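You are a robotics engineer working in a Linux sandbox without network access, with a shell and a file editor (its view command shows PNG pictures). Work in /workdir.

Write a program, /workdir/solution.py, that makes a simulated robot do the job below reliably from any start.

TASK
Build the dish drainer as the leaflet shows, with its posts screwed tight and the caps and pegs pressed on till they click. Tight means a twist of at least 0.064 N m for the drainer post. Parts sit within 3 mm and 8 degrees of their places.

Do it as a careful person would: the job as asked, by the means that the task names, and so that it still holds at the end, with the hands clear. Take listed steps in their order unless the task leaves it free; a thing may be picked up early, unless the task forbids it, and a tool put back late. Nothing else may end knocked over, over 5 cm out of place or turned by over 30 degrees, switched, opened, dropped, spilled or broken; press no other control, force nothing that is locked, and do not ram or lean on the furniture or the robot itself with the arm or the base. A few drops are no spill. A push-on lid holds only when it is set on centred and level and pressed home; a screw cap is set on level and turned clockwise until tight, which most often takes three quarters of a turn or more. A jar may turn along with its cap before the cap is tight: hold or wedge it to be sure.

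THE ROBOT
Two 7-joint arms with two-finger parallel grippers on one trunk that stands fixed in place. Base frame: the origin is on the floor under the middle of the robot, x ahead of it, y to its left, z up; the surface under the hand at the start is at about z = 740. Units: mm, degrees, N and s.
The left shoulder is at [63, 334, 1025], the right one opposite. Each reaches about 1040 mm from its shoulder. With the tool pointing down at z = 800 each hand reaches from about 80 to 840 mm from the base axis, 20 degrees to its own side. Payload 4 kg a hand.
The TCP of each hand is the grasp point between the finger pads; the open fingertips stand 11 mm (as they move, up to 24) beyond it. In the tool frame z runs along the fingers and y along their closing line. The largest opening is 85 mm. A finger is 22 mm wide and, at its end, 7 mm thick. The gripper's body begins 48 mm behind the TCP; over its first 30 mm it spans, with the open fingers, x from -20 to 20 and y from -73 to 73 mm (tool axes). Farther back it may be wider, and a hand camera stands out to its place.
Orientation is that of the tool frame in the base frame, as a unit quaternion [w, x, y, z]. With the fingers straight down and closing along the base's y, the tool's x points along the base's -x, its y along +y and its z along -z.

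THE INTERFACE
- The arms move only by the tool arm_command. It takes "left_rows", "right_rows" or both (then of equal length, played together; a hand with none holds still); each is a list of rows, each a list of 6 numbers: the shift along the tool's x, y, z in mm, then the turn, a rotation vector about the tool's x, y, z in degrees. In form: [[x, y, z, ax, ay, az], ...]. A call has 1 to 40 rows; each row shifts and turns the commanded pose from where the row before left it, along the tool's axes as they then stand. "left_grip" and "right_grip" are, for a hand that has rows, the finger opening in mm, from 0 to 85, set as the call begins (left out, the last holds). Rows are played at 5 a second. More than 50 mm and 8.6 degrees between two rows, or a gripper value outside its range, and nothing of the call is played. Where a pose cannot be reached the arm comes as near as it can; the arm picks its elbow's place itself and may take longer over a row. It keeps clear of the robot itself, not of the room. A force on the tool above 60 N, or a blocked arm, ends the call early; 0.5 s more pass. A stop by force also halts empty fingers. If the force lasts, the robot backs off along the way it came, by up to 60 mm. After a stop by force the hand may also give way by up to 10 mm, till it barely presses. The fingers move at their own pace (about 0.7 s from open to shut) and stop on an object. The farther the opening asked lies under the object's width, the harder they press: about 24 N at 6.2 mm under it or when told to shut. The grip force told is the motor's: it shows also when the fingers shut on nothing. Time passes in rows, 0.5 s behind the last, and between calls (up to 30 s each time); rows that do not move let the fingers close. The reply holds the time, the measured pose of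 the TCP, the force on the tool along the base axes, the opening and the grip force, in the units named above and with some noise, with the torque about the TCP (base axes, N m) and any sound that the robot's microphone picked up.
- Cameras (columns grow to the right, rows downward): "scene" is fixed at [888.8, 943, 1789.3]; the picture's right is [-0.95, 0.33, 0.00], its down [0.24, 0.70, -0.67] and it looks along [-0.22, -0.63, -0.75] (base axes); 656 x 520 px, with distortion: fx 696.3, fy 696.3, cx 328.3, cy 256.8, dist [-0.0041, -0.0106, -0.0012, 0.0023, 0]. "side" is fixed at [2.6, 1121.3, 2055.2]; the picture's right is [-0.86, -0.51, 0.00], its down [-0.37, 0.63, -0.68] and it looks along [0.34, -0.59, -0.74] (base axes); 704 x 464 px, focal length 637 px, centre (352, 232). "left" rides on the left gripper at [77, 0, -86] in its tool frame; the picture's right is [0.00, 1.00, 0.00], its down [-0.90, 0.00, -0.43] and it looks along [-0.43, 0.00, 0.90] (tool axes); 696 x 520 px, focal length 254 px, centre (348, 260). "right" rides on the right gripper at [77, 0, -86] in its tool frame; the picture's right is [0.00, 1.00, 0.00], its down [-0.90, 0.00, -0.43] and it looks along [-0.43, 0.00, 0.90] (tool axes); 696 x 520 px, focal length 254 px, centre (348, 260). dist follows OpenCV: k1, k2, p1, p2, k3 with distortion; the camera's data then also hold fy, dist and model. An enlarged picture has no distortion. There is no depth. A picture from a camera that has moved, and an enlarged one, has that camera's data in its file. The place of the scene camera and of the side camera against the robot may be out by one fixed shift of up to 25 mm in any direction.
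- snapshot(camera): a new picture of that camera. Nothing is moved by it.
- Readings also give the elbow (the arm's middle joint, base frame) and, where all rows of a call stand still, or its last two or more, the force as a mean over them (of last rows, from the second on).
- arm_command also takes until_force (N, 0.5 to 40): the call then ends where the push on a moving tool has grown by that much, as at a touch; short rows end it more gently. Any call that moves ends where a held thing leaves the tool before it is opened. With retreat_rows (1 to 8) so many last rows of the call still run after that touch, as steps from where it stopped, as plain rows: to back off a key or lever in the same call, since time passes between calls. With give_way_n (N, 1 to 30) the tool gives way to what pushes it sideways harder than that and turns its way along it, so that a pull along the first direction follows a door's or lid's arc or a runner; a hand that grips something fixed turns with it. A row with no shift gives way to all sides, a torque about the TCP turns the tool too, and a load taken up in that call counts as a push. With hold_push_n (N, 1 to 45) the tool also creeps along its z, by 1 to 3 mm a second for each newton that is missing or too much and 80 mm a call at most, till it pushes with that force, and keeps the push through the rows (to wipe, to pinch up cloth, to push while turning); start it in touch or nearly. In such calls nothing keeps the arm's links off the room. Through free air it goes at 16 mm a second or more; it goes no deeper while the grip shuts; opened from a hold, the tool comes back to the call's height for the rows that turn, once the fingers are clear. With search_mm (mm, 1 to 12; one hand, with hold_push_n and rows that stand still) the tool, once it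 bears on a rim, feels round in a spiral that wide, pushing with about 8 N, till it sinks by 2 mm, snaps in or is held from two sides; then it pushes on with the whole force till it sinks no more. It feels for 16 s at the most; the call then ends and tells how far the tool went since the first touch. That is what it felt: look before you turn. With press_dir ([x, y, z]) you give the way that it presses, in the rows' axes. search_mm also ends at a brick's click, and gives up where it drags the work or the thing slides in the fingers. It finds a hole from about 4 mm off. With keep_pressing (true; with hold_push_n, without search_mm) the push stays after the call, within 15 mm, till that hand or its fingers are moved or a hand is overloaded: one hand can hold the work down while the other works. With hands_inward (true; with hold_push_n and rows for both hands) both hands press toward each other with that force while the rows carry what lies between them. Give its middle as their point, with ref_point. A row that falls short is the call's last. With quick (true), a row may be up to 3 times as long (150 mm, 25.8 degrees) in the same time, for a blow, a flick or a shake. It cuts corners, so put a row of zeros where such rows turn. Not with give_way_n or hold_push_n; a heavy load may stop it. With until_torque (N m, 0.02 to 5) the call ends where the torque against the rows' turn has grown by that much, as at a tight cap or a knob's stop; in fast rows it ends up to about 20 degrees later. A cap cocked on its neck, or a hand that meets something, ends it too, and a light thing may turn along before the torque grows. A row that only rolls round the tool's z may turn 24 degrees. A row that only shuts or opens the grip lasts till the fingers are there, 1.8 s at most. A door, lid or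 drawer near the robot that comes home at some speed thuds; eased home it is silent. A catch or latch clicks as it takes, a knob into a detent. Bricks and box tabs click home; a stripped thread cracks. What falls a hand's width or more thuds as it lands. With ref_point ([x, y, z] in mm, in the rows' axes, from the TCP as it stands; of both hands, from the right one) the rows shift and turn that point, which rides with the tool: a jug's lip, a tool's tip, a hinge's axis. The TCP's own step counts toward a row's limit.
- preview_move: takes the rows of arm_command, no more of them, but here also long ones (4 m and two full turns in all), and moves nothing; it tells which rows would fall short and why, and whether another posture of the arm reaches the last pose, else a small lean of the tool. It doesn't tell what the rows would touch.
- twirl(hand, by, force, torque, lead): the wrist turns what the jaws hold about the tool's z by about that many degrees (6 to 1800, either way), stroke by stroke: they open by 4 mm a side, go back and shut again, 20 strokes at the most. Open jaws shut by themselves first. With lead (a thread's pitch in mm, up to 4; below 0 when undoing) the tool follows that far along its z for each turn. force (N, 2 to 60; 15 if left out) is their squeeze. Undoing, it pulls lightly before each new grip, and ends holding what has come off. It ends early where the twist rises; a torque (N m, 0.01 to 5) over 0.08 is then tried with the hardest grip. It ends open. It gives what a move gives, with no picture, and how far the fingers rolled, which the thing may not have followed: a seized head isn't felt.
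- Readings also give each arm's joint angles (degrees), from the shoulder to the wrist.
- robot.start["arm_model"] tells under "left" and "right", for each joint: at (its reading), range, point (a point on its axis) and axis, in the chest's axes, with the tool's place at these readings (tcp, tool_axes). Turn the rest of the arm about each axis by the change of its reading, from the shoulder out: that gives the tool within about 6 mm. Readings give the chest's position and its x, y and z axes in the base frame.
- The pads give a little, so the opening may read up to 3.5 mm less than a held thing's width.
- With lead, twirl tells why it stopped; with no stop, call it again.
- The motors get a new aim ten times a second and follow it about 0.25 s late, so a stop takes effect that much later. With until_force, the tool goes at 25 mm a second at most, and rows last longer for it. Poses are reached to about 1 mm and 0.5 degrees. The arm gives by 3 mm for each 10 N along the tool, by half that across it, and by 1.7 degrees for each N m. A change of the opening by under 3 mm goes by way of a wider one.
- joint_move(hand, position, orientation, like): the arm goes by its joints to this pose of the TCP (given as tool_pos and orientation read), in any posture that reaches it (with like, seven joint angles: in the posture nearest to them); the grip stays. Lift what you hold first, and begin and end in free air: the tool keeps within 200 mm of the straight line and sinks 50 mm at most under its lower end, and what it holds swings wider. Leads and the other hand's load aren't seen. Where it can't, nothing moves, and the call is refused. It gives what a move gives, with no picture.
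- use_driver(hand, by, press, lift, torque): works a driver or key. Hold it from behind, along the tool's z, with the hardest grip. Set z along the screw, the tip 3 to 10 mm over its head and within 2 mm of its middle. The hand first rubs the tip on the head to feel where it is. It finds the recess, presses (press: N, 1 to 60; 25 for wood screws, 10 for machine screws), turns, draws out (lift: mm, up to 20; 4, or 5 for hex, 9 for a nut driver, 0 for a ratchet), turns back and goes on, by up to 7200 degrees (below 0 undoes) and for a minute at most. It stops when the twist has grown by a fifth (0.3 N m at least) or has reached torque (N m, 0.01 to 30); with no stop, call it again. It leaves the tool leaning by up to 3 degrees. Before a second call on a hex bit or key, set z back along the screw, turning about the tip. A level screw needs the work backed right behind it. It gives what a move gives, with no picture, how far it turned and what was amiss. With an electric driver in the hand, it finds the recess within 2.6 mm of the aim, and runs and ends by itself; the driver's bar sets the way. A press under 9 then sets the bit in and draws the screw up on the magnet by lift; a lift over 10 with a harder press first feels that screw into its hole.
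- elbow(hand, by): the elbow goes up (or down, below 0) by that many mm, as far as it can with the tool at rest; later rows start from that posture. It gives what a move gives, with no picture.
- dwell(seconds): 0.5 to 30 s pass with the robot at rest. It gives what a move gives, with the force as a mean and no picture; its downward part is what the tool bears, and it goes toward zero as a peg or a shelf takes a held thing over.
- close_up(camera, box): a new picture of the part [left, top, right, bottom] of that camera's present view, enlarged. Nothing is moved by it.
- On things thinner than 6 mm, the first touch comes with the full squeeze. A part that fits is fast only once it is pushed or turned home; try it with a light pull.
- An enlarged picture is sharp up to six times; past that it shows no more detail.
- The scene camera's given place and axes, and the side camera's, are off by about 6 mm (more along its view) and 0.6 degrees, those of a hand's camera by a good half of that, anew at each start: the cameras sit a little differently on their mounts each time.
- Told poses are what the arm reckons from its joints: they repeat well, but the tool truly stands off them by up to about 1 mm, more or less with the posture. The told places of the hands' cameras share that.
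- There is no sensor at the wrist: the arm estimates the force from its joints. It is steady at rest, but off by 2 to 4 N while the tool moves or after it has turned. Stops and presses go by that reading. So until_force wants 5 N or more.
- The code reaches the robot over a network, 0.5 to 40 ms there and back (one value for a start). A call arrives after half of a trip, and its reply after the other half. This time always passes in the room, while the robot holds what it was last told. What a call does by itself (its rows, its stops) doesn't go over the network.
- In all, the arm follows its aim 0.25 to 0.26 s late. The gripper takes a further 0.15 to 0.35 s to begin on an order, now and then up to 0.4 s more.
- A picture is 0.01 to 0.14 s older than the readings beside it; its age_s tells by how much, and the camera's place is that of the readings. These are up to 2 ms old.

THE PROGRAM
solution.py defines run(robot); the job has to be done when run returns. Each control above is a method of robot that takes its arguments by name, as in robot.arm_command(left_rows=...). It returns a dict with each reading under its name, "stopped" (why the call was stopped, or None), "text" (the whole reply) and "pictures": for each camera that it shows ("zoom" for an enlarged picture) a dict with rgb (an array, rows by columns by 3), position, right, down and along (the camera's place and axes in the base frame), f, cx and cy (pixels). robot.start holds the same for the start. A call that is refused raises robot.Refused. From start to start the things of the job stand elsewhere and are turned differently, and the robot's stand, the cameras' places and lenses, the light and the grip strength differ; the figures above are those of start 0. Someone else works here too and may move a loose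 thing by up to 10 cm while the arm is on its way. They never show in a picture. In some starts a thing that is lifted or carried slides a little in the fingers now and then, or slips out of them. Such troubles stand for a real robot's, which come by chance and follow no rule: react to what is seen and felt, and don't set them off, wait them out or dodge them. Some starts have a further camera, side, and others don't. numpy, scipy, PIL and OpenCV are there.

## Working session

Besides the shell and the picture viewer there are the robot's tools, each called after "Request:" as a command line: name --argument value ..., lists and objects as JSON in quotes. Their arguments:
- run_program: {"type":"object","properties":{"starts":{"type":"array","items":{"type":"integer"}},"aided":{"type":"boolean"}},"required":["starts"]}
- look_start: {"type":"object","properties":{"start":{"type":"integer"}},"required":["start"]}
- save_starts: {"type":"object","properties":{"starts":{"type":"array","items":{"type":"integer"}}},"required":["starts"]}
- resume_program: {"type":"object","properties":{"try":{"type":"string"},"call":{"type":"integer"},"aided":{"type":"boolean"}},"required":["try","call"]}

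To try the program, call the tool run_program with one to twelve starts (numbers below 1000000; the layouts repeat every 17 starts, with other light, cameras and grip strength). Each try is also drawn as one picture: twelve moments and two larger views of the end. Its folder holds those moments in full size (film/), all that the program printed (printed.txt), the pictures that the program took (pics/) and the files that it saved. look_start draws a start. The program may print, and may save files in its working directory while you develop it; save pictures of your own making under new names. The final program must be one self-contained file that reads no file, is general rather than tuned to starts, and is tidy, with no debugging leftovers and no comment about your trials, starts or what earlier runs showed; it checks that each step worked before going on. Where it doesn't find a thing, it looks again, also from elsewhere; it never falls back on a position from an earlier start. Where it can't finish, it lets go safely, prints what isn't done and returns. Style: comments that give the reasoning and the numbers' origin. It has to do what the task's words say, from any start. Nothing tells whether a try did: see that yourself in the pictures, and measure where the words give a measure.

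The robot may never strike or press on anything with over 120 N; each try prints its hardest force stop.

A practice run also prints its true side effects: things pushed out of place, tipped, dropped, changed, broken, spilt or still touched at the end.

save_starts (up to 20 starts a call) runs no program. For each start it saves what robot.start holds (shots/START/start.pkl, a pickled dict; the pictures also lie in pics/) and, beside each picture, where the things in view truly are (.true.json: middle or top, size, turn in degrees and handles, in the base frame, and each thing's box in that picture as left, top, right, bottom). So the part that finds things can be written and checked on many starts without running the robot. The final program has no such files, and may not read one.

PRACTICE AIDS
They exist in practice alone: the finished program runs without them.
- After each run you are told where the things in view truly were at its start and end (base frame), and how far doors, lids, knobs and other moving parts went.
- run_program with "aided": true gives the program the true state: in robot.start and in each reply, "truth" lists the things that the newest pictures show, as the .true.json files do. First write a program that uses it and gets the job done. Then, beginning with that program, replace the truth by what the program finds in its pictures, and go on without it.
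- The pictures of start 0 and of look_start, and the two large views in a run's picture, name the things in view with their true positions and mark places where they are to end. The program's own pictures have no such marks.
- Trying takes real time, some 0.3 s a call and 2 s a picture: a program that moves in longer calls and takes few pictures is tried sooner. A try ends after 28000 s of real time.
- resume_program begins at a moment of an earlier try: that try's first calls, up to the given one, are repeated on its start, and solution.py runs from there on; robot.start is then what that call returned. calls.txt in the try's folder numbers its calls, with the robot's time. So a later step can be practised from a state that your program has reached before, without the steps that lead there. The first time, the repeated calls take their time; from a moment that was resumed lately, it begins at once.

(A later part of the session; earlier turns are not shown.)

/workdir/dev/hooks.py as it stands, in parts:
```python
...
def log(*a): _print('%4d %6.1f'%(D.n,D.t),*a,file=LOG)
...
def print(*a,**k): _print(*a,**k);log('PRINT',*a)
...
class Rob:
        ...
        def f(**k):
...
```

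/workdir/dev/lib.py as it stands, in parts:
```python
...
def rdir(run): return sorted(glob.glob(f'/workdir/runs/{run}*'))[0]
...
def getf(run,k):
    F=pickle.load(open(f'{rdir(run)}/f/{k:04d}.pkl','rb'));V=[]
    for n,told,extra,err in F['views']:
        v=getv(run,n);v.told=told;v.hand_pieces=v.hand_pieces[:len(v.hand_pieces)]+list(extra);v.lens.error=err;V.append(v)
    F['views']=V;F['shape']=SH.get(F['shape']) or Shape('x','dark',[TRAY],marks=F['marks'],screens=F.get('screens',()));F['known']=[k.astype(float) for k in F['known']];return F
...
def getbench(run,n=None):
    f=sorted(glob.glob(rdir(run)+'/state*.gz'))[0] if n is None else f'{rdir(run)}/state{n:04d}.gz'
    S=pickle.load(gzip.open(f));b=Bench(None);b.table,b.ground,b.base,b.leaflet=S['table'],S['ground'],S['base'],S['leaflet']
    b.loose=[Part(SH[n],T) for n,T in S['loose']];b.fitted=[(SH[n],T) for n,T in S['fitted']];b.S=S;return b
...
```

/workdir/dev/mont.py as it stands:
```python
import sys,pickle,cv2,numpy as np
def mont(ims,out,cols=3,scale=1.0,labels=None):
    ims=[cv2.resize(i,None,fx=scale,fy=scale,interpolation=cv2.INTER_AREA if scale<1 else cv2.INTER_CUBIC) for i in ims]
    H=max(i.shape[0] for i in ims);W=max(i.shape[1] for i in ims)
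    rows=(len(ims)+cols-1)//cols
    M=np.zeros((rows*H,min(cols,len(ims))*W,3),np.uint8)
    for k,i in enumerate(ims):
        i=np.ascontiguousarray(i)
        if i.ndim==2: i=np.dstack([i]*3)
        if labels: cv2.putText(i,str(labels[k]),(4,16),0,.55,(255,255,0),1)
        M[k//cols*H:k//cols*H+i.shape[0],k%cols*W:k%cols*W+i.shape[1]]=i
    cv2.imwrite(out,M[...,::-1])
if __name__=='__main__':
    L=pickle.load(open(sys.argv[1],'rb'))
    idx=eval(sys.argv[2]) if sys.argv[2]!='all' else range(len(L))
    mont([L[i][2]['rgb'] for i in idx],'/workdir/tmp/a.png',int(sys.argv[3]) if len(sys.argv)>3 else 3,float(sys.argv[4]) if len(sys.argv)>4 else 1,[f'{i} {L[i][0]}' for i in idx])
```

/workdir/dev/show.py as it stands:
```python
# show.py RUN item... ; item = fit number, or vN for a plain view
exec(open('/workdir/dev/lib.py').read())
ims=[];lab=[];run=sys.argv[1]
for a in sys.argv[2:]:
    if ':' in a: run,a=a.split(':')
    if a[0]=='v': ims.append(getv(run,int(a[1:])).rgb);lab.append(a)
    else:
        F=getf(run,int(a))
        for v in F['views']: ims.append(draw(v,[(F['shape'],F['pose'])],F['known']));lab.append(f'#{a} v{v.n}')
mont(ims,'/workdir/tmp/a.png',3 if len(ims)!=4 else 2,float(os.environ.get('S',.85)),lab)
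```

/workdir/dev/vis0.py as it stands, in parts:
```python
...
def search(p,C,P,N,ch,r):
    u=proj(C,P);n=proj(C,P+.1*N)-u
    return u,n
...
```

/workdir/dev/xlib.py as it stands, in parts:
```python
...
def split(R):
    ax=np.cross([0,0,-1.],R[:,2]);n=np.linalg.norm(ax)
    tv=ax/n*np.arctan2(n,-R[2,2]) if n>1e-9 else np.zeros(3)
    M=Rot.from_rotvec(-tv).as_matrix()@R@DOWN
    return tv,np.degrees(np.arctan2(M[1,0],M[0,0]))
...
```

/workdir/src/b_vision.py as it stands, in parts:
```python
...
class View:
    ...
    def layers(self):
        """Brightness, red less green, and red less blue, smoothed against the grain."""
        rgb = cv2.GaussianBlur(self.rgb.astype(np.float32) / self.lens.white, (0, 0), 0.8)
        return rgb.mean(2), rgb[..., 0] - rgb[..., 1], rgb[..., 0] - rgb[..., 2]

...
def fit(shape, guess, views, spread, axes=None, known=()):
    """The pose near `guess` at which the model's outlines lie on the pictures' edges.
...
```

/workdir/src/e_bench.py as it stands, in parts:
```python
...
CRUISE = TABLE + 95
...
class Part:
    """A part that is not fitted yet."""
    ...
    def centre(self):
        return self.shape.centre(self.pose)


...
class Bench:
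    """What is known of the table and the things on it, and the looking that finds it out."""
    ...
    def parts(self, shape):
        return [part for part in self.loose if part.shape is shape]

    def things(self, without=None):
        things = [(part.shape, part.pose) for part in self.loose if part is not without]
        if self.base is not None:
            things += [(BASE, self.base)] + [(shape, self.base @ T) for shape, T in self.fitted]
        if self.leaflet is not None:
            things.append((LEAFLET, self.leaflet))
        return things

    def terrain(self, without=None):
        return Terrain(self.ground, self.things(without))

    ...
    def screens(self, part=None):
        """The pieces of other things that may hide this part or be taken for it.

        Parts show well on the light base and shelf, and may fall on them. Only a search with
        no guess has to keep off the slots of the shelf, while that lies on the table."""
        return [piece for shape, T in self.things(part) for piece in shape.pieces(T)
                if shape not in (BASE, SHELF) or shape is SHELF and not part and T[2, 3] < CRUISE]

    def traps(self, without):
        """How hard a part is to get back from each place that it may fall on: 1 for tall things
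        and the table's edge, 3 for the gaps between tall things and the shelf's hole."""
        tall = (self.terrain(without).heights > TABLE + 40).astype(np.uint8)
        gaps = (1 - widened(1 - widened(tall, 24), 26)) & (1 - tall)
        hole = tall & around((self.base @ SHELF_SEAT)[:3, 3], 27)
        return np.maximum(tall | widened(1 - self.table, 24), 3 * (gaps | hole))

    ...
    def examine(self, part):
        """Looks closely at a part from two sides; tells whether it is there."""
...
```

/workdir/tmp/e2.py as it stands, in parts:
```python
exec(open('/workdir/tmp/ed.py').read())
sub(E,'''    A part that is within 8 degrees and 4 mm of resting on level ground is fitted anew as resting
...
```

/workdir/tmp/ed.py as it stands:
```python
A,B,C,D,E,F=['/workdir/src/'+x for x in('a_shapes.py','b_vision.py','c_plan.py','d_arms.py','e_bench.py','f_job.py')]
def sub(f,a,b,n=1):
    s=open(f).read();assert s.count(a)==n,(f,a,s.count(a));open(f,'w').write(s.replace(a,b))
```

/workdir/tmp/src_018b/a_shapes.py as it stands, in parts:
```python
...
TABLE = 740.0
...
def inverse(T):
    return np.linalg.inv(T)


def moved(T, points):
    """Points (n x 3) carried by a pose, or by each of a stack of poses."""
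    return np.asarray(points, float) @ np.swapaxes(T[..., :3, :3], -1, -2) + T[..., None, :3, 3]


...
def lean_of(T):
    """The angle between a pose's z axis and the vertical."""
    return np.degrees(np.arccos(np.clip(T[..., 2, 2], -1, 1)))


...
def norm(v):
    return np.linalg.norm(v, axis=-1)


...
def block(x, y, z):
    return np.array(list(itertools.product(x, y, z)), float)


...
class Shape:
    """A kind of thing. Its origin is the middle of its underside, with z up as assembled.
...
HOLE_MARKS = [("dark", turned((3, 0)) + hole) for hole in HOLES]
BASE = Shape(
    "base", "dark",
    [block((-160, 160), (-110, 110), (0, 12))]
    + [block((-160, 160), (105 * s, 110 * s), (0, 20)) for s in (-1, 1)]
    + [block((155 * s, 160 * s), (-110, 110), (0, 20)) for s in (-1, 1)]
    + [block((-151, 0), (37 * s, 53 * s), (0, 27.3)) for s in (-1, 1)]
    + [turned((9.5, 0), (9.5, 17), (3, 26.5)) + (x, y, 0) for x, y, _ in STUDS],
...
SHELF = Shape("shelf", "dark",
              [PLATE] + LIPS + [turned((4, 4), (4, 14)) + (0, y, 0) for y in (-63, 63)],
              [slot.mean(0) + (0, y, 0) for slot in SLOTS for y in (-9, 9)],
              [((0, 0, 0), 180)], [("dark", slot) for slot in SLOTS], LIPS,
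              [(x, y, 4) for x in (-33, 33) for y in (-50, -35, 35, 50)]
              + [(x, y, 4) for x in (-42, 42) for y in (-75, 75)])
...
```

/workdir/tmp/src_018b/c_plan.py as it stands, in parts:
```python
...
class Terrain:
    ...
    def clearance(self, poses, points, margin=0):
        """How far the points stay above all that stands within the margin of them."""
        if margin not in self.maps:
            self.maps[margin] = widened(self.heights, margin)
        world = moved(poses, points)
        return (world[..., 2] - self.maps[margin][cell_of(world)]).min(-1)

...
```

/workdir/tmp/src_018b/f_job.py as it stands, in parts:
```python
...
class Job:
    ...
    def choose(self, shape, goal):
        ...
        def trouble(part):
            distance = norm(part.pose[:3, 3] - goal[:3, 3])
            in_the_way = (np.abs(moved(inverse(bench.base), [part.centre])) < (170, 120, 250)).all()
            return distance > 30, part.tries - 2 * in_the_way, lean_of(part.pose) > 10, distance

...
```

```bash
cd /workdir && cat > dev/t58.py <<'EOF'
# re-does Bench.examine on the stored views; prints where the result differs from the log
exec(open('/workdir/dev/lib.py').read());import re
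for run in sys.argv[1:]:
    L=open(rdir(run)+'/log.txt').read().split('\n');states=sorted(int(f[-7:-3]) for f in glob.glob(rdir(run)+'/state*'));same=0
    for i,l in enumerate(L):
        m=re.search(r'fit#(\d+) examine',l)
        if not m: continue
        n=int(l[:4]);res=[x for x in L[i:i+5] if '> examine' in x][0]
        if n<states[0]: continue
        F=getf(run,int(m[1]));sh=F['shape'];V=F['views'];b=getbench(run,max(s for s in states if s<=n))
        old=np.array(re.search(r'c\[([^\]]*)\]',res)[1].split(),float)
        ps=b.parts(sh)
        if ps:
            near=min(ps,key=lambda p:norm(p.centre-sh.centre(F['guess'])))
            if norm(near.centre-sh.centre(F['guess']))>25: near=max(ps,key=lambda p:abs(b.terrain(p).clearance(p.pose,sh.vertices))+lean_of(p.pose))
            b.loose.remove(near)
        part=Part(sh,F['guess']);b.loose.append(part);b.views_of=lambda *a:V;b.screens=lambda p:F['known']
        ok=b.examine(part)
        if ok!=('True' in res) or ok and norm(part.centre-old)>1.5: print(run,n,m[1],res[23:80],'NOW',ok,part.centre,'lean %.0f'%lean_of(part.pose),flush=True)
        else: same+=1
    print(run,'same',same,flush=True)
EOF
(timeout 570 python3 dev/t58.py 018_start44 018_start6 018_start45 016_start18 > tmp/o1.txt 2>&1 &
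timeout 570 python3 dev/t58.py 018_start38 017_start8 017_start5 016_start31 > tmp/o2.txt 2>&1; wait); cat tmp/o1.txt tmp/o2.txt
```

```text
018_start44 355 98  True post c[ 731.7 -138.7  759.5] lean 90 yaw -86  NOW True [ 731.64 -137.27  749.44] lean 88
018_start44 361 99  True post c[ 731.7 -138.1  760.3] lean 90 yaw 94  NOW True [ 731.31 -134.45  746.83] lean 90
018_start44 397 102  True post c[ 731.6 -135.2  755.8] lean 86 yaw 94  NOW True [ 731.89 -134.52  747.  ] lean 90
018_start44 567 161  True post c[ 733.3 -133.6  759.4] lean 90 yaw 95  NOW True [ 732.98 -128.99  759.33] lean 90
018_start44 589 163  True post c[ 716.8 -267.8  803.5] lean 170 yaw -70  NOW False [ 741.42 -233.92  759.43] lean 90
018_start44 616 166  True post c[ 733.  -129.7  759.2] lean 90 yaw 95  NOW True [ 731.23 -107.18  759.22] lean 90
018_start44 622 167  True post c[ 733.4 -137.2  759.6] lean 90 yaw 95  NOW True [ 733.03 -132.04  759.49] lean 90
018_start44 650 169  False post c[ 741.9 -241.   758. ] lean 90 yaw 95  NOW True [ 739.59 -199.74  795.62] lean 123
018_start44 656 170  True post c[ 736.9 -174.3  757. ] lean 88 yaw 94  NOW True [ 736.87 -177.24  761.89] lean 91
018_start44 662 171  True post c[ 736.4 -169.8  757.7] lean 90 yaw 94  NOW True [ 736.38 -169.81  759.4 ] lean 88
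018_start44 677 172  False post c[ 738.4 -194.3  757.8] lean 90 yaw 94  NOW True [ 740.1  -172.48  747.  ] lean 90
018_start44 705 176  True post c[ 736.  -174.   746.9] lean 90 yaw 97  NOW True [ 739.23 -160.33  751.36] lean 91
018_start44 711 178  True post c[ 735.  -161.2  746.8] lean 90 yaw 97  NOW True [ 733.7  -144.95  746.83] lean 90
018_start44 717 180  True post c[ 738.7 -159.   752.3] lean 91 yaw -85  NOW True [ 735.09 -160.86  746.96] lean 90
018_start44 same 21
018_start6 622 146  True post c[585.2  15.  752.2] lean 91 yaw 73  NOW True [589.49  14.73 747.05] lean 90
018_start6 635 148  True post c[590.3  14.7 747. ] lean 90 yaw 73  NOW True [589.4   10.94 747.16] lean 90
018_start6 641 150  True post c[590.   14.5 747.3] lean 90 yaw 73  NOW True [587.5   20.24 750.08] lean 91
018_start6 665 153  True post c[ 665.5 -280.2  750.1] lean 87 yaw -45  NOW True [ 664.25 -280.8   749.17] lean 93
018_start6 same 29
018_start45 same 19
016_start18 140 43  True hoop c[513.3 -85.9 791.6] lean 4 yaw 2  NOW True [513.32 -85.88 789.88] lean 4
016_start18 388 103  True post c[ 683.6 -269.3  804.8] lean 47 yaw -102  NOW False [ 601.64 -271.25  804.03] lean 0
016_start18 635 142  False shelf c[ 515.2 -225.4  897.5] lean 0 yaw 90  NOW True [ 520.53 -198.5   844.62] lean 22
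016_start18 651 143  False shelf c[ 491.4 -209.5  889.9] lean 24 yaw 105  NOW True [ 520.72 -198.62  843.89] lean 22
016_start18 1145 154  True cap c[377.1 -79.6 765.8] lean 0 yaw -1  NOW False [378.71 -84.18 764.17] lean 4
016_start18 1151 155  True cap c[379.  -83.9 758.9] lean 0 yaw -1  NOW False [377.15 -79.62 765.81] lean 0
016_start18 1499 188  True peg c[ 327.7 -245.6  797.3] lean 0 yaw 0  NOW False [ 350.82 -267.33  776.59] lean 0
016_start18 1511 190  True peg c[ 328.2 -245.8  801.6] lean 3 yaw 4  NOW False [ 327.94 -246.9   797.28] lean 0
016_start18 1643 201  True peg c[ 308.1 -280.1  899.7] lean 37 yaw -84  NOW False [ 328.15 -245.82  801.59] lean 3
016_start18 1671 204  True peg c[384.4 -55.4 791. ] lean 44 yaw -47  NOW False [375.16 -91.37 752.14] lean 110
016_start18 1677 205  True peg c[368.1 -31.  794.3] lean 65 yaw -56  NOW False [384.38 -55.35 791.  ] lean 44
016_start18 1707 206  True peg c[419.9 -40.2 797.4] lean 9 yaw 1  NOW False [368.07 -30.95 794.28] lean 65
016_start18 1786 211  True peg c[307.1 -98.2 801.1] lean 43 yaw -58  NOW False [ 310.07 -152.85  764.39] lean 47
016_start18 1827 216  True peg c[445.8 -94.  782.7] lean 48 yaw 158  NOW False [475.68 -63.22 770.12] lean 34
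016_start18 1833 217  True peg c[434.4 -83.8 795.9] lean 0 yaw -1  NOW False [445.76 -93.99 782.71] lean 48
016_start18 1839 218  True peg c[385.8 -66.7 778.1] lean 72 yaw -61  NOW False [434.44 -83.82 795.91] lean 0
016_start18 1901 222  True peg c[310.2 -99.1 806.9] lean 38 yaw -54  NOW False [ 311.87 -154.45  761.62] lean 99
016_start18 same 98
018_start38 same 26
017_start8 1011 205  True post c[382.8 105.4 759.5] lean 90 yaw -45  NOW True [370.07 118.16 759.53] lean 90
017_start8 same 72
017_start5 same 32
016_start31 140 43  True hoop c[455.8 189.2 788.7] lean 0 yaw -0  NOW True [455.82 189.16 787.17] lean 0
016_start31 208 51  True hoop c[455.8 231.5 788.7] lean 0 yaw 0  NOW True [455.81 231.54 787.08] lean 0
016_start31 356 88  True hoop c[315.4 -11.7 740.8] lean 88 yaw -1  NOW True [314.3  -11.76 742.79] lean 90
016_start31 362 89  True hoop c[315.4 -11.6 741. ] lean 87 yaw -1  NOW True [314.51 -11.54 742.87] lean 90
016_start31 368 90  True hoop c[315.3 -11.7 740.7] lean 87 yaw -1  NOW True [314.64 -11.65 742.77] lean 90
016_start31 374 91  True hoop c[315.3 -12.  740. ] lean 86 yaw -1  NOW True [314.23 -11.95 742.83] lean 90
016_start31 380 92  True hoop c[315.6 -11.8 740.8] lean 87 yaw -1  NOW True [314.63 -11.71 742.85] lean 90
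016_start31 386 93  True hoop c[315.5 -11.8 740.6] lean 87 yaw -1  NOW True [314.46 -11.8  742.82] lean 90
016_start31 392 94  True hoop c[315.5 -12.  740.5] lean 86 yaw -1  NOW True [314.49 -11.91 742.86] lean 90
016_start31 404 96  True hoop c[315.3 -11.9 741.2] lean 87 yaw -1  NOW True [314.58 -11.67 742.87] lean 90
016_start31 420 98  True hoop c[317.2 -23.  740.2] lean 86 yaw -14  NOW True [315.5  -22.52 742.84] lean 90
016_start31 426 99  True hoop c[317.  -22.9 740.7] lean 87 yaw -14  NOW True [315.44 -22.49 742.91] lean 90
016_start31 432 100  True hoop c[317.2 -23.  740.7] lean 86 yaw -14  NOW True [316.   -22.64 742.89] lean 90
016_start31 581 119  True post c[ 558.7 -270.8  764.4] lean 109 yaw -11  NOW False [ 579.77 -223.09  804.08] lean 1
016_start31 666 126  True post c[578.9 -69.  812. ] lean 0 yaw -1  NOW True [578.45 -69.25 815.9 ] lean 0
016_start31 798 144  True post c[743.4 255.6 769.5] lean 89 yaw 129  NOW False [746.19 250.44 746.57] lean 90
016_start31 808 146  True post c[746.1 250.8 773.1] lean 91 yaw -137  NOW False [743.4  255.62 769.53] lean 89
016_start31 835 149  True post c[748.3 247.1 747.1] lean 90 yaw -163  NOW False [741.72 249.7  753.  ] lean 88
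016_start31 873 154  True post c[746.8 248.3 770.5] lean 90 yaw -140  NOW False [734.81 261.36 753.73] lean 88
016_start31 879 155  True post c[746.4 249.4 771.4] lean 91 yaw -109  NOW False [746.79 248.28 770.54] lean 90
016_start31 890 157  True post c[743.1 247.5 752.1] lean 91 yaw 44  NOW False [746.37 249.39 771.44] lean 91
016_start31 917 160  True post c[743.  255.4 770.7] lean 89 yaw 38  NOW False [742.31 248.98 752.46] lean 88
016_start31 954 165  True post c[484.4 167.8 762.4] lean 90 yaw 18  NOW False [568.08 124.5  795.96] lean 63
016_start31 1094 186  False shelf c[ 496.6 -211.7  878.6] lean 0 yaw -91  NOW True [ 493.98 -211.12  850.78] lean 20
016_start31 1100 187  False shelf c[ 496.6 -211.7  878.6] lean 0 yaw -91  NOW True [ 494.14 -211.24  850.5 ] lean 20
016_start31 1226 188  False shelf c[ 501.6 -209.5  884.3] lean 25 yaw 84  NOW True [ 494.51 -211.21  851.27] lean 20
016_start31 1383 196  True cap c[640.1 210.3 748.2] lean 111 yaw -147  NOW True [640.13 210.29 750.54] lean 111
016_start31 1395 198  True cap c[605.8 254.5 758.9] lean 0 yaw -2  NOW True [605.73 254.57 757.35] lean 0
016_start31 1427 201  True cap c[539.6  93.6 752.3] lean 69 yaw 103  NOW True [539.57  93.6  754.02] lean 69
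016_start31 1433 202  True cap c[525.3 287.2 759.4] lean 3 yaw -2  NOW True [525.32 287.23 757.62] lean 3
016_start31 same 55
```

```bash
cd /workdir && cat > tmp/e3.py <<'EOF'
exec(open('/workdir/tmp/ed.py').read())
sub(E,'''        Parts show well on the light base and shelf, and may fall on them. Only a search with
        no guess has to keep off the slots of the shelf, while that lies on the table."""
        return [piece for shape, T in self.things(part) for piece in shape.pieces(T)
                if shape not in (BASE, SHELF) or shape is SHELF and not part and T[2, 3] < CRUISE]
''','''        Parts show well on the light base and shelf, and may fall on them. Only a search with
        no guess has to keep off the slots of the shelf, while that lies on the table. And the
        tray's walls hide what lies on the table beside them."""
        pieces = [piece for shape, T in self.things(part) for piece in shape.pieces(T)
                  if shape not in (BASE, SHELF) or shape is SHELF and not part and T[2, 3] < CRUISE]
        if part and part.centre[2] < TABLE + 28 and not self.is_on_tray(part, 0):
            pieces += [moved(self.base, wall) for wall in TRAY_WALLS]
        return pieces

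    def is_on_tray(self, part, margin):
        return (np.abs(moved(inverse(self.base), [part.centre])[0, :2]) - margin < (160, 110)).all()
''')
sub(F,'''            in_the_way = (np.abs(moved(inverse(bench.base), [part.centre])) < (170, 120, 250)).all()
''','''            in_the_way = bench.is_on_tray(part, 10)
''')
sub(A,'''BASE = Shape(
    "base", "dark",
    [block((-160, 160), (-110, 110), (0, 12))]
    + [block((-160, 160), (105 * s, 110 * s), (0, 20)) for s in (-1, 1)]
    + [block((155 * s, 160 * s), (-110, 110), (0, 20)) for s in (-1, 1)]
''','''TRAY_WALLS = ([block((-160, 160), (105 * s, 110 * s), (0, 20)) for s in (-1, 1)]
              + [block((155 * s, 160 * s), (-110, 110), (0, 20)) for s in (-1, 1)])
BASE = Shape(
    "base", "dark",
    [block((-160, 160), (-110, 110), (0, 12))] + TRAY_WALLS
''')
s=open('/workdir/dev/t58.py').read()
s=s.replace("b.screens=lambda p:F['known']","b.screens=lambda p:F['known']+[x for x in Bench.screens(b,p) if len(x)==8 and abs(np.ptp(x[:,2])-20)<.5]")
open('/workdir/dev/t58.py','w').write(s)
EOF
python3 tmp/e3.py; (timeout 570 python3 dev/t58.py 018_start44 018_start45 > tmp/o1.txt 2>&1 &
timeout 570 python3 dev/t58.py 018_start6 017_start8 > tmp/o2.txt 2>&1; wait); cat tmp/o1.txt tmp/o2.txt;  grep -n "PRINT\|====\|  > \|find " runs/018_start6/log.txt | awk '$2>590 && $2<680 || $3>590 && $3<680' | cut -c1-200 | head -60
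```

```text
018_start44 355 98  True post c[ 731.7 -138.7  759.5] lean 90 yaw -86  NOW True [ 731.75 -132.57  748.12] lean 89
018_start44 361 99  True post c[ 731.7 -138.1  760.3] lean 90 yaw 94  NOW True [ 730.34 -117.14  749.6 ] lean 93
018_start44 397 102  True post c[ 731.6 -135.2  755.8] lean 86 yaw 94  NOW True [ 732.12 -134.44  747.  ] lean 90
018_start44 409 105  True post c[ 731.7 -134.5  751.9] lean 86 yaw 94  NOW True [ 732.04 -134.15  747.  ] lean 90
018_start44 415 106  True post c[ 731.7 -134.3  752.6] lean 85 yaw 94  NOW True [ 732.26 -134.14  746.96] lean 90
018_start44 567 161  True post c[ 733.3 -133.6  759.4] lean 90 yaw 95  NOW True [ 733.94 -132.31  749.6 ] lean 88
018_start44 589 163  True post c[ 716.8 -267.8  803.5] lean 170 yaw -70  NOW False [ 741.42 -233.92  759.43] lean 90
018_start44 616 166  True post c[ 733.  -129.7  759.2] lean 90 yaw 95  NOW True [ 733.87 -132.4   749.36] lean 88
018_start44 622 167  True post c[ 733.4 -137.2  759.6] lean 90 yaw 95  NOW True [ 734.   -135.25  750.22] lean 87
018_start44 636 168  True post c[ 733.7 -141.3  757.6] lean 90 yaw 95  NOW False [ 735.42 -162.82  759.97] lean 90
018_start44 656 170  True post c[ 736.9 -174.3  757. ] lean 88 yaw 94  NOW False [ 741.95 -241.03  758.03] lean 90
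018_start44 662 171  True post c[ 736.4 -169.8  757.7] lean 90 yaw 94  NOW False [ 736.89 -174.28  756.96] lean 88
018_start44 683 173  False post c[ 738.4 -194.3  757.8] lean 90 yaw 94  NOW True [ 740.34 -174.42  748.33] lean 90
018_start44 699 174  True post c[ 739.5 -160.   749.5] lean 93 yaw -85  NOW True [ 741.   -175.74  748.32] lean 89
018_start44 705 176  True post c[ 736.  -174.   746.9] lean 90 yaw 97  NOW True [ 738.92 -158.5   749.49] lean 88
018_start44 711 178  True post c[ 735.  -161.2  746.8] lean 90 yaw 97  NOW False [ 736.04 -174.03  746.92] lean 90
018_start44 717 180  True post c[ 738.7 -159.   752.3] lean 91 yaw -85  NOW True [ 739.15 -161.4   749.04] lean 88
018_start44 same 18
018_start45 same 19
018_start6 290 101  False post c[ 476.  -153.7  739.4] lean 91 yaw 70  NOW True [ 398.83 -178.88  747.4 ] lean 90
018_start6 508 137  True post c[ 424.5 -186.5  747.3] lean 90 yaw -180  NOW True [ 400.76 -186.58  747.19] lean 90
018_start6 622 146  True post c[585.2  15.  752.2] lean 91 yaw 73  NOW True [589.57  14.69 747.07] lean 90
018_start6 635 148  True post c[590.3  14.7 747. ] lean 90 yaw 73  NOW True [586.14  15.29 751.14] lean 90
018_start6 665 153  True post c[ 665.5 -280.2  750.1] lean 87 yaw -45  NOW True [ 664.25 -280.8   749.17] lean 93
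018_start6 same 28
017_start8 1011 205  True post c[382.8 105.4 759.5] lean 90 yaw -45  NOW True [370.07 118.16 759.53] lean 90
017_start8 same 72
639: 433  613.6   > sits confirm True [ 0.9 -0.1  0.2] 
640: 433  613.6 ==== install post 7 real 1176
649: 440  623.3   > examine True post c[524.9 422.5 811.2] lean 0 yaw 148 
650: 440  623.3   > sits install False [475.6 -10.9   0. ] 
651: 440  623.3   > plan ('left', np.float64(2.2), True, '[524.9 422.5 858.2] y-137 t[-0.  0.]', '[  0.   0. 111.] [-109.6  142.8    0. ]', 20) 0s
680: 461  650.3   > sits insert True [0.2 2.6 0.2] 
863: 610  890.0   find post True [589, 592, 595, 598] 13s a0.56 n122 c[585.5  17.4 750.5] lean 90 | a0.59 n105 c[ 457.1 -150.4  758.8] lean 90 | a0.55 n117 c[579.4  -1.3 750.6] lean 90 | a0.60 n95 c[ 
871: 616  910.4   find post True [613, 616] 3s a0.80 n145 c[589.3  14.1 743.3] lean 91 | a0.61 n114 c[580.2  -1.4 751.9] lean 89
873: 616  910.4   > examine True post c[589.6  14.9 747. ] lean 90 yaw 72 
881: 622  918.0   find post True [619, 622] 2s a0.59 n112 c[579.8  -2.1 752.4] lean 89 | a0.59 n111 c[585.9  17.3 752. ] lean 91
882: 622  918.0   > examine True post c[585.2  15.  752.2] lean 91 yaw 73 
883: 622  918.0   > sits install False [46.7 -4.9 90.8] 
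884: 622  918.0   > plan ('right', np.float64(17.2), '[ 709.3 -327.3  747. ] [-100.8   41.8  100.8]', '[585.4  32.  769.8] y-107 t[ -5. -14.]', '[17.8 -4.8 80. ] [-11.8 -89.4 -11.8]', 20) 5s
892: 628  933.5 PRINT Setback: the post is not where it was.
893: 628  933.5 ==== install post 8 real 1641
902: 635  939.2   find post True [632, 635] 4s a0.73 n132 c[590.3  14.7 745.1] lean 90 | a0.57 n107 c[580.8  -1.8 751.1] lean 90 | a0.51 n96 c[592.   34.3 751.2] lean 90
904: 635  939.2   > examine True post c[590.3  14.7 747. ] lean 90 yaw 73 
912: 641  948.3   find post True [638, 641] 3s a0.82 n158 c[590.   14.5 744.7] lean 90 | a0.56 n111 c[580.9  -1.2 750.2] lean 90 | a0.54 n108 c[593.1  38.5 749.9] lean 90 | a0.47 n61 c[596.9  32.7 769
914: 641  948.3   > examine True post c[590.   14.5 747.3] lean 90 yaw 73 
915: 641  948.3   > sits install False [ 51.5 -10.3  90.4] 
916: 641  948.3   > plan ('right', np.float64(23.5), '[ 709.3 -327.3  747. ] [-100.8   41.8  100.8]', '[588.5  28.7 768.4] y73 t[ -5. -14.]', '[21.2 -5.7 77. ] [-119.3   15.7  119.3]', 8) 4s
943: 665  986.8   find post True [662, 665] 2s a0.71 n146 c[ 678.3 -292.8  741. ] lean 93 | a0.64 n124 c[ 654.8 -269.6  741.2] lean 93 | a0.53 n115 c[ 661.6 -283.4  752.6] lean 87 | a0.46 n103 c[ 687.
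944: 665  986.8   > examine True post c[ 665.5 -280.2  750.1] lean 87 yaw -45 
945: 665  986.8   > plan ('left', np.float64(19.9), True, '[ 647.1 -262.   766.5] y135 t[-23. -23.]', '[15.1  0.  90.6] [-159.7    0.    83.1]', 20) 0s
```

```bash
cd /workdir && grep -n "TRAY_WALLS\|is_on_tray\|sunk" src/*.py | head -20; grep -n "fit#\(101\|137\|146\|148\|153\) " runs/018_start6/log.txt | cut -c1-200; S=.55 python3 dev/show.py 018_start6 137 146 148 153
```

```text
src/a_shapes.py:160:TRAY_WALLS = ([block((-160, 160), (105 * s, 110 * s), (0, 20)) for s in (-1, 1)]
src/a_shapes.py:164:    [block((-160, 160), (-110, 110), (0, 12))] + TRAY_WALLS
src/e_bench.py:60:        sunk = middle[2, 3] - shape.centre(level)[2]
src/e_bench.py:61:        if angle_between(up, UP) < 8 and -4 < sunk < 20:
src/e_bench.py:62:            aside = max(2, sunk / 2)
src/e_bench.py:64:            if again.agreement > found.agreement - 0.1 * (sunk < 4):
src/e_bench.py:117:        if part and part.centre[2] < TABLE + 28 and not self.is_on_tray(part, 0):
src/e_bench.py:118:            pieces += [moved(self.base, wall) for wall in TRAY_WALLS]
src/e_bench.py:121:    def is_on_tray(self, part, margin):
src/f_job.py:89:            in_the_way = bench.is_on_tray(part, 10)
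455: 290  362.3   fit#101 examine post [287, 290] a0.57 n120 c [ 477.3 -153.4  747.3] lean 92.9 d [1.2 0.3 7.8] [ 0.2 -2.1  0. ]
733: 508  744.2   fit#137 examine post [502, 508] a0.25 n50 c [ 413.8 -175.6  751.2] lean 89.5 d [4.1 3.2 4.1] [ 0.1 -0.5  0. ]
880: 622  918.0   fit#146 examine post [619, 622] a0.58 n110 c [586.   17.5 752.1] lean 90.8 d [-3.6  2.6  5. ] [-0.8 -0.1 -0. ]
901: 635  939.2   fit#148 examine post [632, 635] a0.52 n98 c [586.5  16.4 751.2] lean 89.9 d [ 1.3  1.4 -1. ] [ 0.9 -0.2  0. ]
942: 665  986.8   fit#153 examine post [662, 665] a0.57 n122 c [ 662.1 -283.3  747.1] lean 90.0 d [-2.7 -1.8 -0. ] [-0.6  0.8  1.5]
```

View /workdir/tmp/a.png

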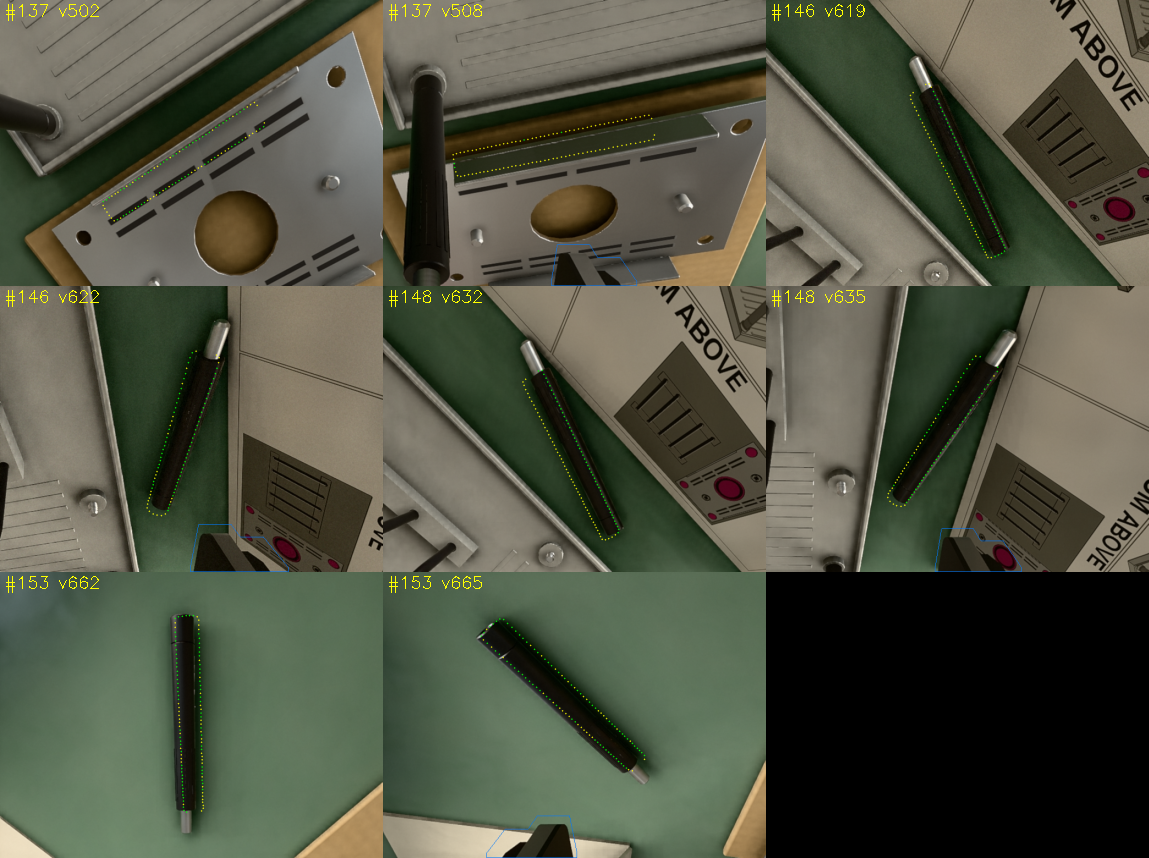

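```bash
cd /workdir && cat > dev/t59.py <<'EOF'
# effect of a green term in the dark sign on stored fits
exec(open('/workdir/dev/lib.py').read());import re
KS=(0,1.5,3)
def sign(v,k):
    light,red,warm=v.layers();v.signs=np.dstack([-light+k*np.minimum(red,0),(red-warm/2)/(light+12),red])
res={}
for run in sys.argv[1:]:
    L=open(rdir(run)+'/log.txt').read()
    for m in re.finditer(r'fit#(\d+) (examine|take|look_at_held|confirm) (post|hoop|peg|shelf) ',L):
        F=getf(run,int(m[1]));sh=F['shape'];lying=lean_of(F['guess'])>60
        if not lying and int(m[1])%2: continue
        row=[]
        for k in KS:
            for v in F['views']: sign(v,k)
            f=fit(sh,F['guess'],F['views'],F['spread'],F['axes'],F['known']);row.append((f.agreement,sh.centre(f.pose)))
        a=[r[0] for r in row];d=[norm(r[1]-row[0][1]) for r in row[1:]]
        res.setdefault((m[2],m[3],bool(lying)),[]).append(a+d)
        if max(d)>2 and max(a)>.6: print(run,m[1],m[2],m[3],'lying' if lying else '',*['a%.2f %s'%(r[0],r[1].round(1)) for r in row],flush=True)
for k,v in sorted(res.items()): print(k,len(v),np.mean(v,0)[:3],np.median(v,0)[3:])
EOF
(timeout 570 python3 dev/t59.py 018_start44 018_start45 018_start12 017_start5 > tmp/o1.txt 2>&1 &
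timeout 570 python3 dev/t59.py 018_start6 017_start8 018_start38 > tmp/o2.txt 2>&1; wait); cat tmp/o1.txt tmp/o2.txt
```

```text
018_start44 98 examine post lying a0.35 [ 724.4 -151.4  762.7] a0.66 [ 732.1 -143.6  759.8] a0.63 [ 732.1 -143.1  759.8]
018_start44 99 examine post lying a0.78 [ 731.7 -138.1  760.3] a0.75 [ 731.8 -138.2  760.3] a0.45 [ 725.9 -137.4  754.3]
018_start44 164 examine post lying a0.93 [ 714.  -258.6  799.5] a0.98 [ 714.3 -258.6  801.4] a0.84 [ 716.3 -260.2  799.9]
018_start44 165 examine post lying a0.57 [ 712.6 -260.1  802.8] a0.64 [ 713.6 -258.4  801.7] a0.91 [ 713.8 -258.4  801.8]
018_start44 168 examine post lying a0.84 [ 735.2 -159.3  757.7] a0.76 [ 735.  -156.1  761.8] a0.76 [ 735.2 -158.2  762.7]
018_start44 173 examine post lying a0.42 [ 731.1 -193.9  753.1] a0.64 [ 737.1 -188.9  759.7] a0.68 [ 737.  -187.5  760.1]
018_start44 174 examine post lying a0.45 [ 729.2 -166.7  750.8] a0.60 [ 734.9 -158.8  758. ] a0.73 [ 740.1 -164.6  743.9]
018_start44 180 examine post lying a0.68 [ 735.1 -160.8  747.3] a0.67 [ 735.  -160.9  747. ] a0.73 [ 739.4 -158.8  740. ]
('confirm', 'hoop', False) 9 [0.91 0.92 0.92] [0.04 0.1 ]
('confirm', 'post', False) 7 [0.9 0.9 0.9] [0.08 0.09]
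('examine', 'hoop', False) 8 [0.94 0.94 0.93] [0.05 0.05]
('examine', 'peg', False) 3 [0.73 0.72 0.72] [0.36 0.37]
('examine', 'peg', True) 34 [0.38 0.39 0.39] [0.09 0.08]
('examine', 'post', False) 11 [0.95 0.96 0.96] [0.04 0.04]
('examine', 'post', True) 30 [0.64 0.68 0.66] [0.58 2.58]
('examine', 'shelf', False) 4 [0.96 0.97 0.96] [0.01 0.01]
('look_at_held', 'hoop', False) 19 [0.9 0.9 0.9] [0.08 0.1 ]
('look_at_held', 'peg', False) 4 [0.99 0.99 0.98] [0.01 0.02]
('look_at_held', 'post', False) 15 [0.89 0.89 0.9 ] [0.11 0.11]
('look_at_held', 'shelf', False) 4 [0.88 0.87 0.88] [0.01 0.01]
('take', 'hoop', False) 13 [0.98 0.98 0.98] [0. 0.]
('take', 'peg', False) 1 [0.96 0.94 0.94] [0.04 0.06]
('take', 'post', False) 8 [0.9 0.9 0.9] [0. 0.]
('take', 'post', True) 2 [0.92 0.91 0.92] [0. 0.]
('take', 'shelf', False) 1 [0.99 0.99 0.99] [0.01 0.01]
018_start6 44 look_at_held hoop  a0.68 [442.4 125.9 833.8] a0.68 [442.3 125.9 833.5] a0.68 [442.3 125.9 831.5]
018_start6 144 examine post lying a0.62 [586.2  17.5 751.5] a0.86 [589.7  15.2 747.7] a0.88 [589.8  15.1 748. ]
018_start6 146 examine post lying a0.58 [586.   17.5 752.1] a0.78 [589.7  15.2 745.5] a0.87 [589.8  15.2 748.3]
018_start6 147 take post lying a0.43 [587.5  15.7 752.1] a0.81 [589.5  14.7 752.1] a0.75 [589.9  15.9 752.1]
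018_start6 148 examine post lying a0.52 [586.5  16.4 751.2] a0.58 [586.2  15.7 751.2] a0.84 [590.9  15.4 748.3]
018_start6 150 examine post lying a0.58 [587.5  20.2 750.1] a0.83 [590.   14.4 744.6] a0.83 [590.2  14.4 744.5]
018_start6 153 examine post lying a0.57 [ 662.1 -283.3  747.1] a0.81 [ 665.8 -280.7  747.1] a0.91 [ 665.8 -280.7  747.4]
017_start8 194 look_at_held post  a0.95 [310.7  31.8 821.4] a0.91 [310.5  32.  823.6] a0.91 [310.8  31.8 823.2]
018_start38 36 look_at_held hoop  a0.75 [ 266.7 -102.4  832.5] a0.65 [ 267.3 -105.7  834.9] a0.62 [ 267.6 -105.9  835.2]
018_start38 72 confirm hoop  a0.75 [ 265.5 -103.3  788.8] a0.67 [ 265.4 -103.   784.2] a0.67 [ 265.3 -102.6  784.2]
('confirm', 'hoop', False) 10 [0.79 0.79 0.8 ] [0.05 0.12]
('confirm', 'post', False) 6 [0.92 0.92 0.91] [0.07 0.15]
('confirm', 'shelf', False) 2 [0.98 0.98 0.98] [0.01 0.01]
('examine', 'hoop', False) 7 [0.95 0.95 0.95] [0.02 0.03]
('examine', 'hoop', True) 22 [0.85 0.86 0.86] [0.01 0.02]
('examine', 'peg', False) 5 [0.81 0.84 0.85] [0.33 0.11]
('examine', 'peg', True) 21 [0.75 0.74 0.74] [0.05 0.08]
('examine', 'post', False) 6 [0.97 0.97 0.97] [0.03 0.04]
('examine', 'post', True) 32 [0.75 0.78 0.8 ] [0.02 0.04]
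('examine', 'shelf', False) 2 [0.97 0.97 0.97] [0.01 0.02]
('look_at_held', 'hoop', False) 25 [0.87 0.87 0.87] [0.08 0.15]
('look_at_held', 'peg', False) 1 [0.96 0.96 0.93] [0.02 0.08]
('look_at_held', 'post', False) 12 [0.93 0.94 0.95] [0.05 0.12]
('look_at_held', 'shelf', False) 3 [0.98 0.97 0.98] [0.01 0.01]
('take', 'hoop', False) 8 [0.98 0.98 0.98] [0. 0.]
('take', 'hoop', True) 13 [0.87 0.87 0.87] [0.02 0.03]
('take', 'peg', False) 4 [0.97 0.97 0.96] [0.03 0.04]
('take', 'post', False) 6 [0.97 0.98 0.98] [0. 0.]
('take', 'post', True) 14 [0.91 0.96 0.96] [0.   0.01]
('take', 'shelf', False) 2 [1.   0.99 0.99] [0. 0.]
```

```bash
cd /workdir && grep -B3 "PRINT.*\(held thing left\|not in the fingers\)" runs/01[458]*/log.txt | grep -v "fit#\|look \|  > " | cut -c6-200 | sed 's/F \[.*\] w/w/; s/j7.*j1 [-0-9]*//'
```

```text
014_start20/log.txt- 211  272.9 r travel/park 3  [ 350.4 -450.1 1020.6] y180 t[-0.  0.] w 85.1 0.0 j7 24 ey -334 
014_start20/log.txt- 212  274.1 l travel/move 3  [406.3 325.6 941.7] y-180 t[ 0. -0.] w 0.0 27.7 j7 28 ey 202 
014_start20/log.txt- 213  274.9 l travel/move 10  [406.5 318.7 941.7] y-180 t[ 0. -0.] w 0.0 28.5 j7 26 ey 202 !! stopped in row 2 (left hand): the held thing left the tool; th
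014_start20/log.txt: 213  274.9 PRINT Setback: the left hand stopped in row 2 (left hand): the held thing left the tool; the commanded pose is now the measured one.
014_start20/log.txt: 213  274.9 PRINT Setback: the hoop is not in the fingers.

014_start33/log.txt- 257  339.2 l lower/take 11  [625.4 206.7 858.9] y-133 t[0. 0.] w 33.6 0.1 j7 -23 ey 83 
014_start33/log.txt- 258  340.5 l set_fingers/take 1 {'left_grip': 0.0} [625.3 206.5 858.8] y-133 t[0. 0.] w 13.9 26.7 j7 -23 ey 83 
014_start33/log.txt- 259  342.1 l take/install 5  [625.2 206.7 883.8] y-133 t[0. 0.] w 8.1 5.1 j7 -24 ey 88 
014_start33/log.txt: 259  342.1 PRINT Setback: the post is not in the fingers.
014_start33/log.txt: 259  342.1 PRINT Setback: the post is not in the fingers.

015_start23/log.txt- 400  560.7 l take/take 5  [524.7 366.1 882.9] y-136 t[-0.  0.] w 13.6 37.1 j7 -4 ey 190 
015_start23/log.txt- 401  562.0 l travel/move 3  [525.1 366.2 964.3] y-136 t[-0.  1.] w 13.6 36.2 j7 -9 ey 197 
015_start23/log.txt- 402  564.3 l travel/move 11  [407.8 105.7 963.2] y-176 t[ 0. -0.] w 0.0 28.5 j7 -12 ey 152 !! heard: thud | stopped in row 9 (left hand): the held thing lef
015_start23/log.txt: 402  564.3 PRINT Setback: the left hand stopped in row 9 (left hand): the held thing left the tool; the commanded pose is now the measured one.

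015_start31/log.txt- 187  240.2 l take/take 5  [457.4 231.5 859.7] y-180 t[-0.  0.] w 5.7 23.0 j7 19 ey 156 
015_start31/log.txt- 188  241.3 l travel/move 3  [457.7 232.1 941.4] y-180 t[0. 0.] w 5.7 22.5 j7 13 ey 175 
015_start31/log.txt- 189  243.8 l travel/move 8  [500.6 -76.4 939.1] y178 t[1. 0.] w 0.0 19.8 j7 -20 ey 42 !! stopped in row 8 (left hand): the held thing left the tool; the 
015_start31/log.txt: 189  243.8 PRINT Setback: the left hand stopped in row 8 (left hand): the held thing left the tool; the commanded pose is now the measured one.

018_start38/log.txt-  94  155.8 r travel/travel 3  [ 350.4 -451.1 1020.2] y180 t[-0.  0.] w 85.1 0.0  
018_start38/log.txt-  95  156.6 l travel/travel 1  [405.9 156.9 876. ] y180 t[-0.  0.] w 5.6 27.6  
018_start38/log.txt-  96  158.6 l travel/travel 12  [327.9  20.5 879.2] y141 t[0. 0.] w 0.0 24.1  !! stopped in row 8 (left hand): the held thing left the t
018_start38/log.txt:  96  158.6 PRINT Setback: the left hand stopped in row 8 (left hand): the held thing left the tool; the commanded pose is now the measured one.

018_start38/log.txt- 262  339.2 l lower/take 5  [431.7  63.4 785.5] y88 t[38. -6.] w 25.7 0.0  
018_start38/log.txt- 263  340.6 l set_fingers/take 1 {'left_grip': 0.0} [431.7  63.4 785.6] y88 t[38. -6.] w 5.9 28.5  
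018_start38/log.txt- 264  342.1 l take/take 5  [431.8  63.3 810. ] y88 t[38. -6.] w 0.0 24.4  
018_start38/log.txt: 264  342.1 PRINT Setback: the hoop is not in the fingers.

018_start44/log.txt- 336  449.2 r take/take 5  [672.5 159.7 881.6] y-138 t[ 13. -15.] w 14.0 40.7  
018_start44/log.txt- 337  450.3 r travel/travel 2  [671.7 159.2 912.6] y-138 t[ 13. -15.] w 14.0 41.0  
018_start44/log.txt- 338  454.2 r travel/travel 20  [ 709.  -160.6  922.8] y-169 t[  3. -20.] w 0.0 33.4  !! stopped in row 18 (right hand): the held thing
018_start44/log.txt: 338  454.2 PRINT Setback: the right hand stopped in row 18 (right hand): the held thing left the tool; the commanded pose is now the measured one.

018_start45/log.txt- 164  217.9 r travel/travel 3  [ 349.  -450.5 1020.4] y-180 t[-0.  0.] w 85.3 0.0  
018_start45/log.txt- 165  218.7 l travel/travel 1  [505.7 290.1 874.2] y-180 t[-0.  0.] w 6.1 0.0  
018_start45/log.txt- 166  220.0 l travel/travel 18  [465.5 235.9 875.1] y180 t[-0.  0.] w 0.0 17.0  !! stopped in row 5 (left hand): the held thing left the
018_start45/log.txt: 166  220.0 PRINT Setback: the left hand stopped in row 5 (left hand): the held thing left the tool; the commanded pose is now the measured one.

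018_start6/log.txt- 271  335.7 r travel/travel 3  [ 350.8 -449.5 1019.4] y180 t[-1.  0.] w 85.2 0.1  
018_start6/log.txt- 272  336.6 l travel/travel 2  [524.4 257.4 915.6] y-136 t[-0. -0.] w 13.7 21.1  
018_start6/log.txt- 273  340.7 l travel/travel 21  [450.5 -81.6 908.1] y-174 t[-0.  0.] w 0.0 15.6  !! stopped in row 18 (left hand): the held thing left th
018_start6/log.txt: 273  340.7 PRINT Setback: the left hand stopped in row 18 (left hand): the held thing left the tool; the commanded pose is now the measured one.
```

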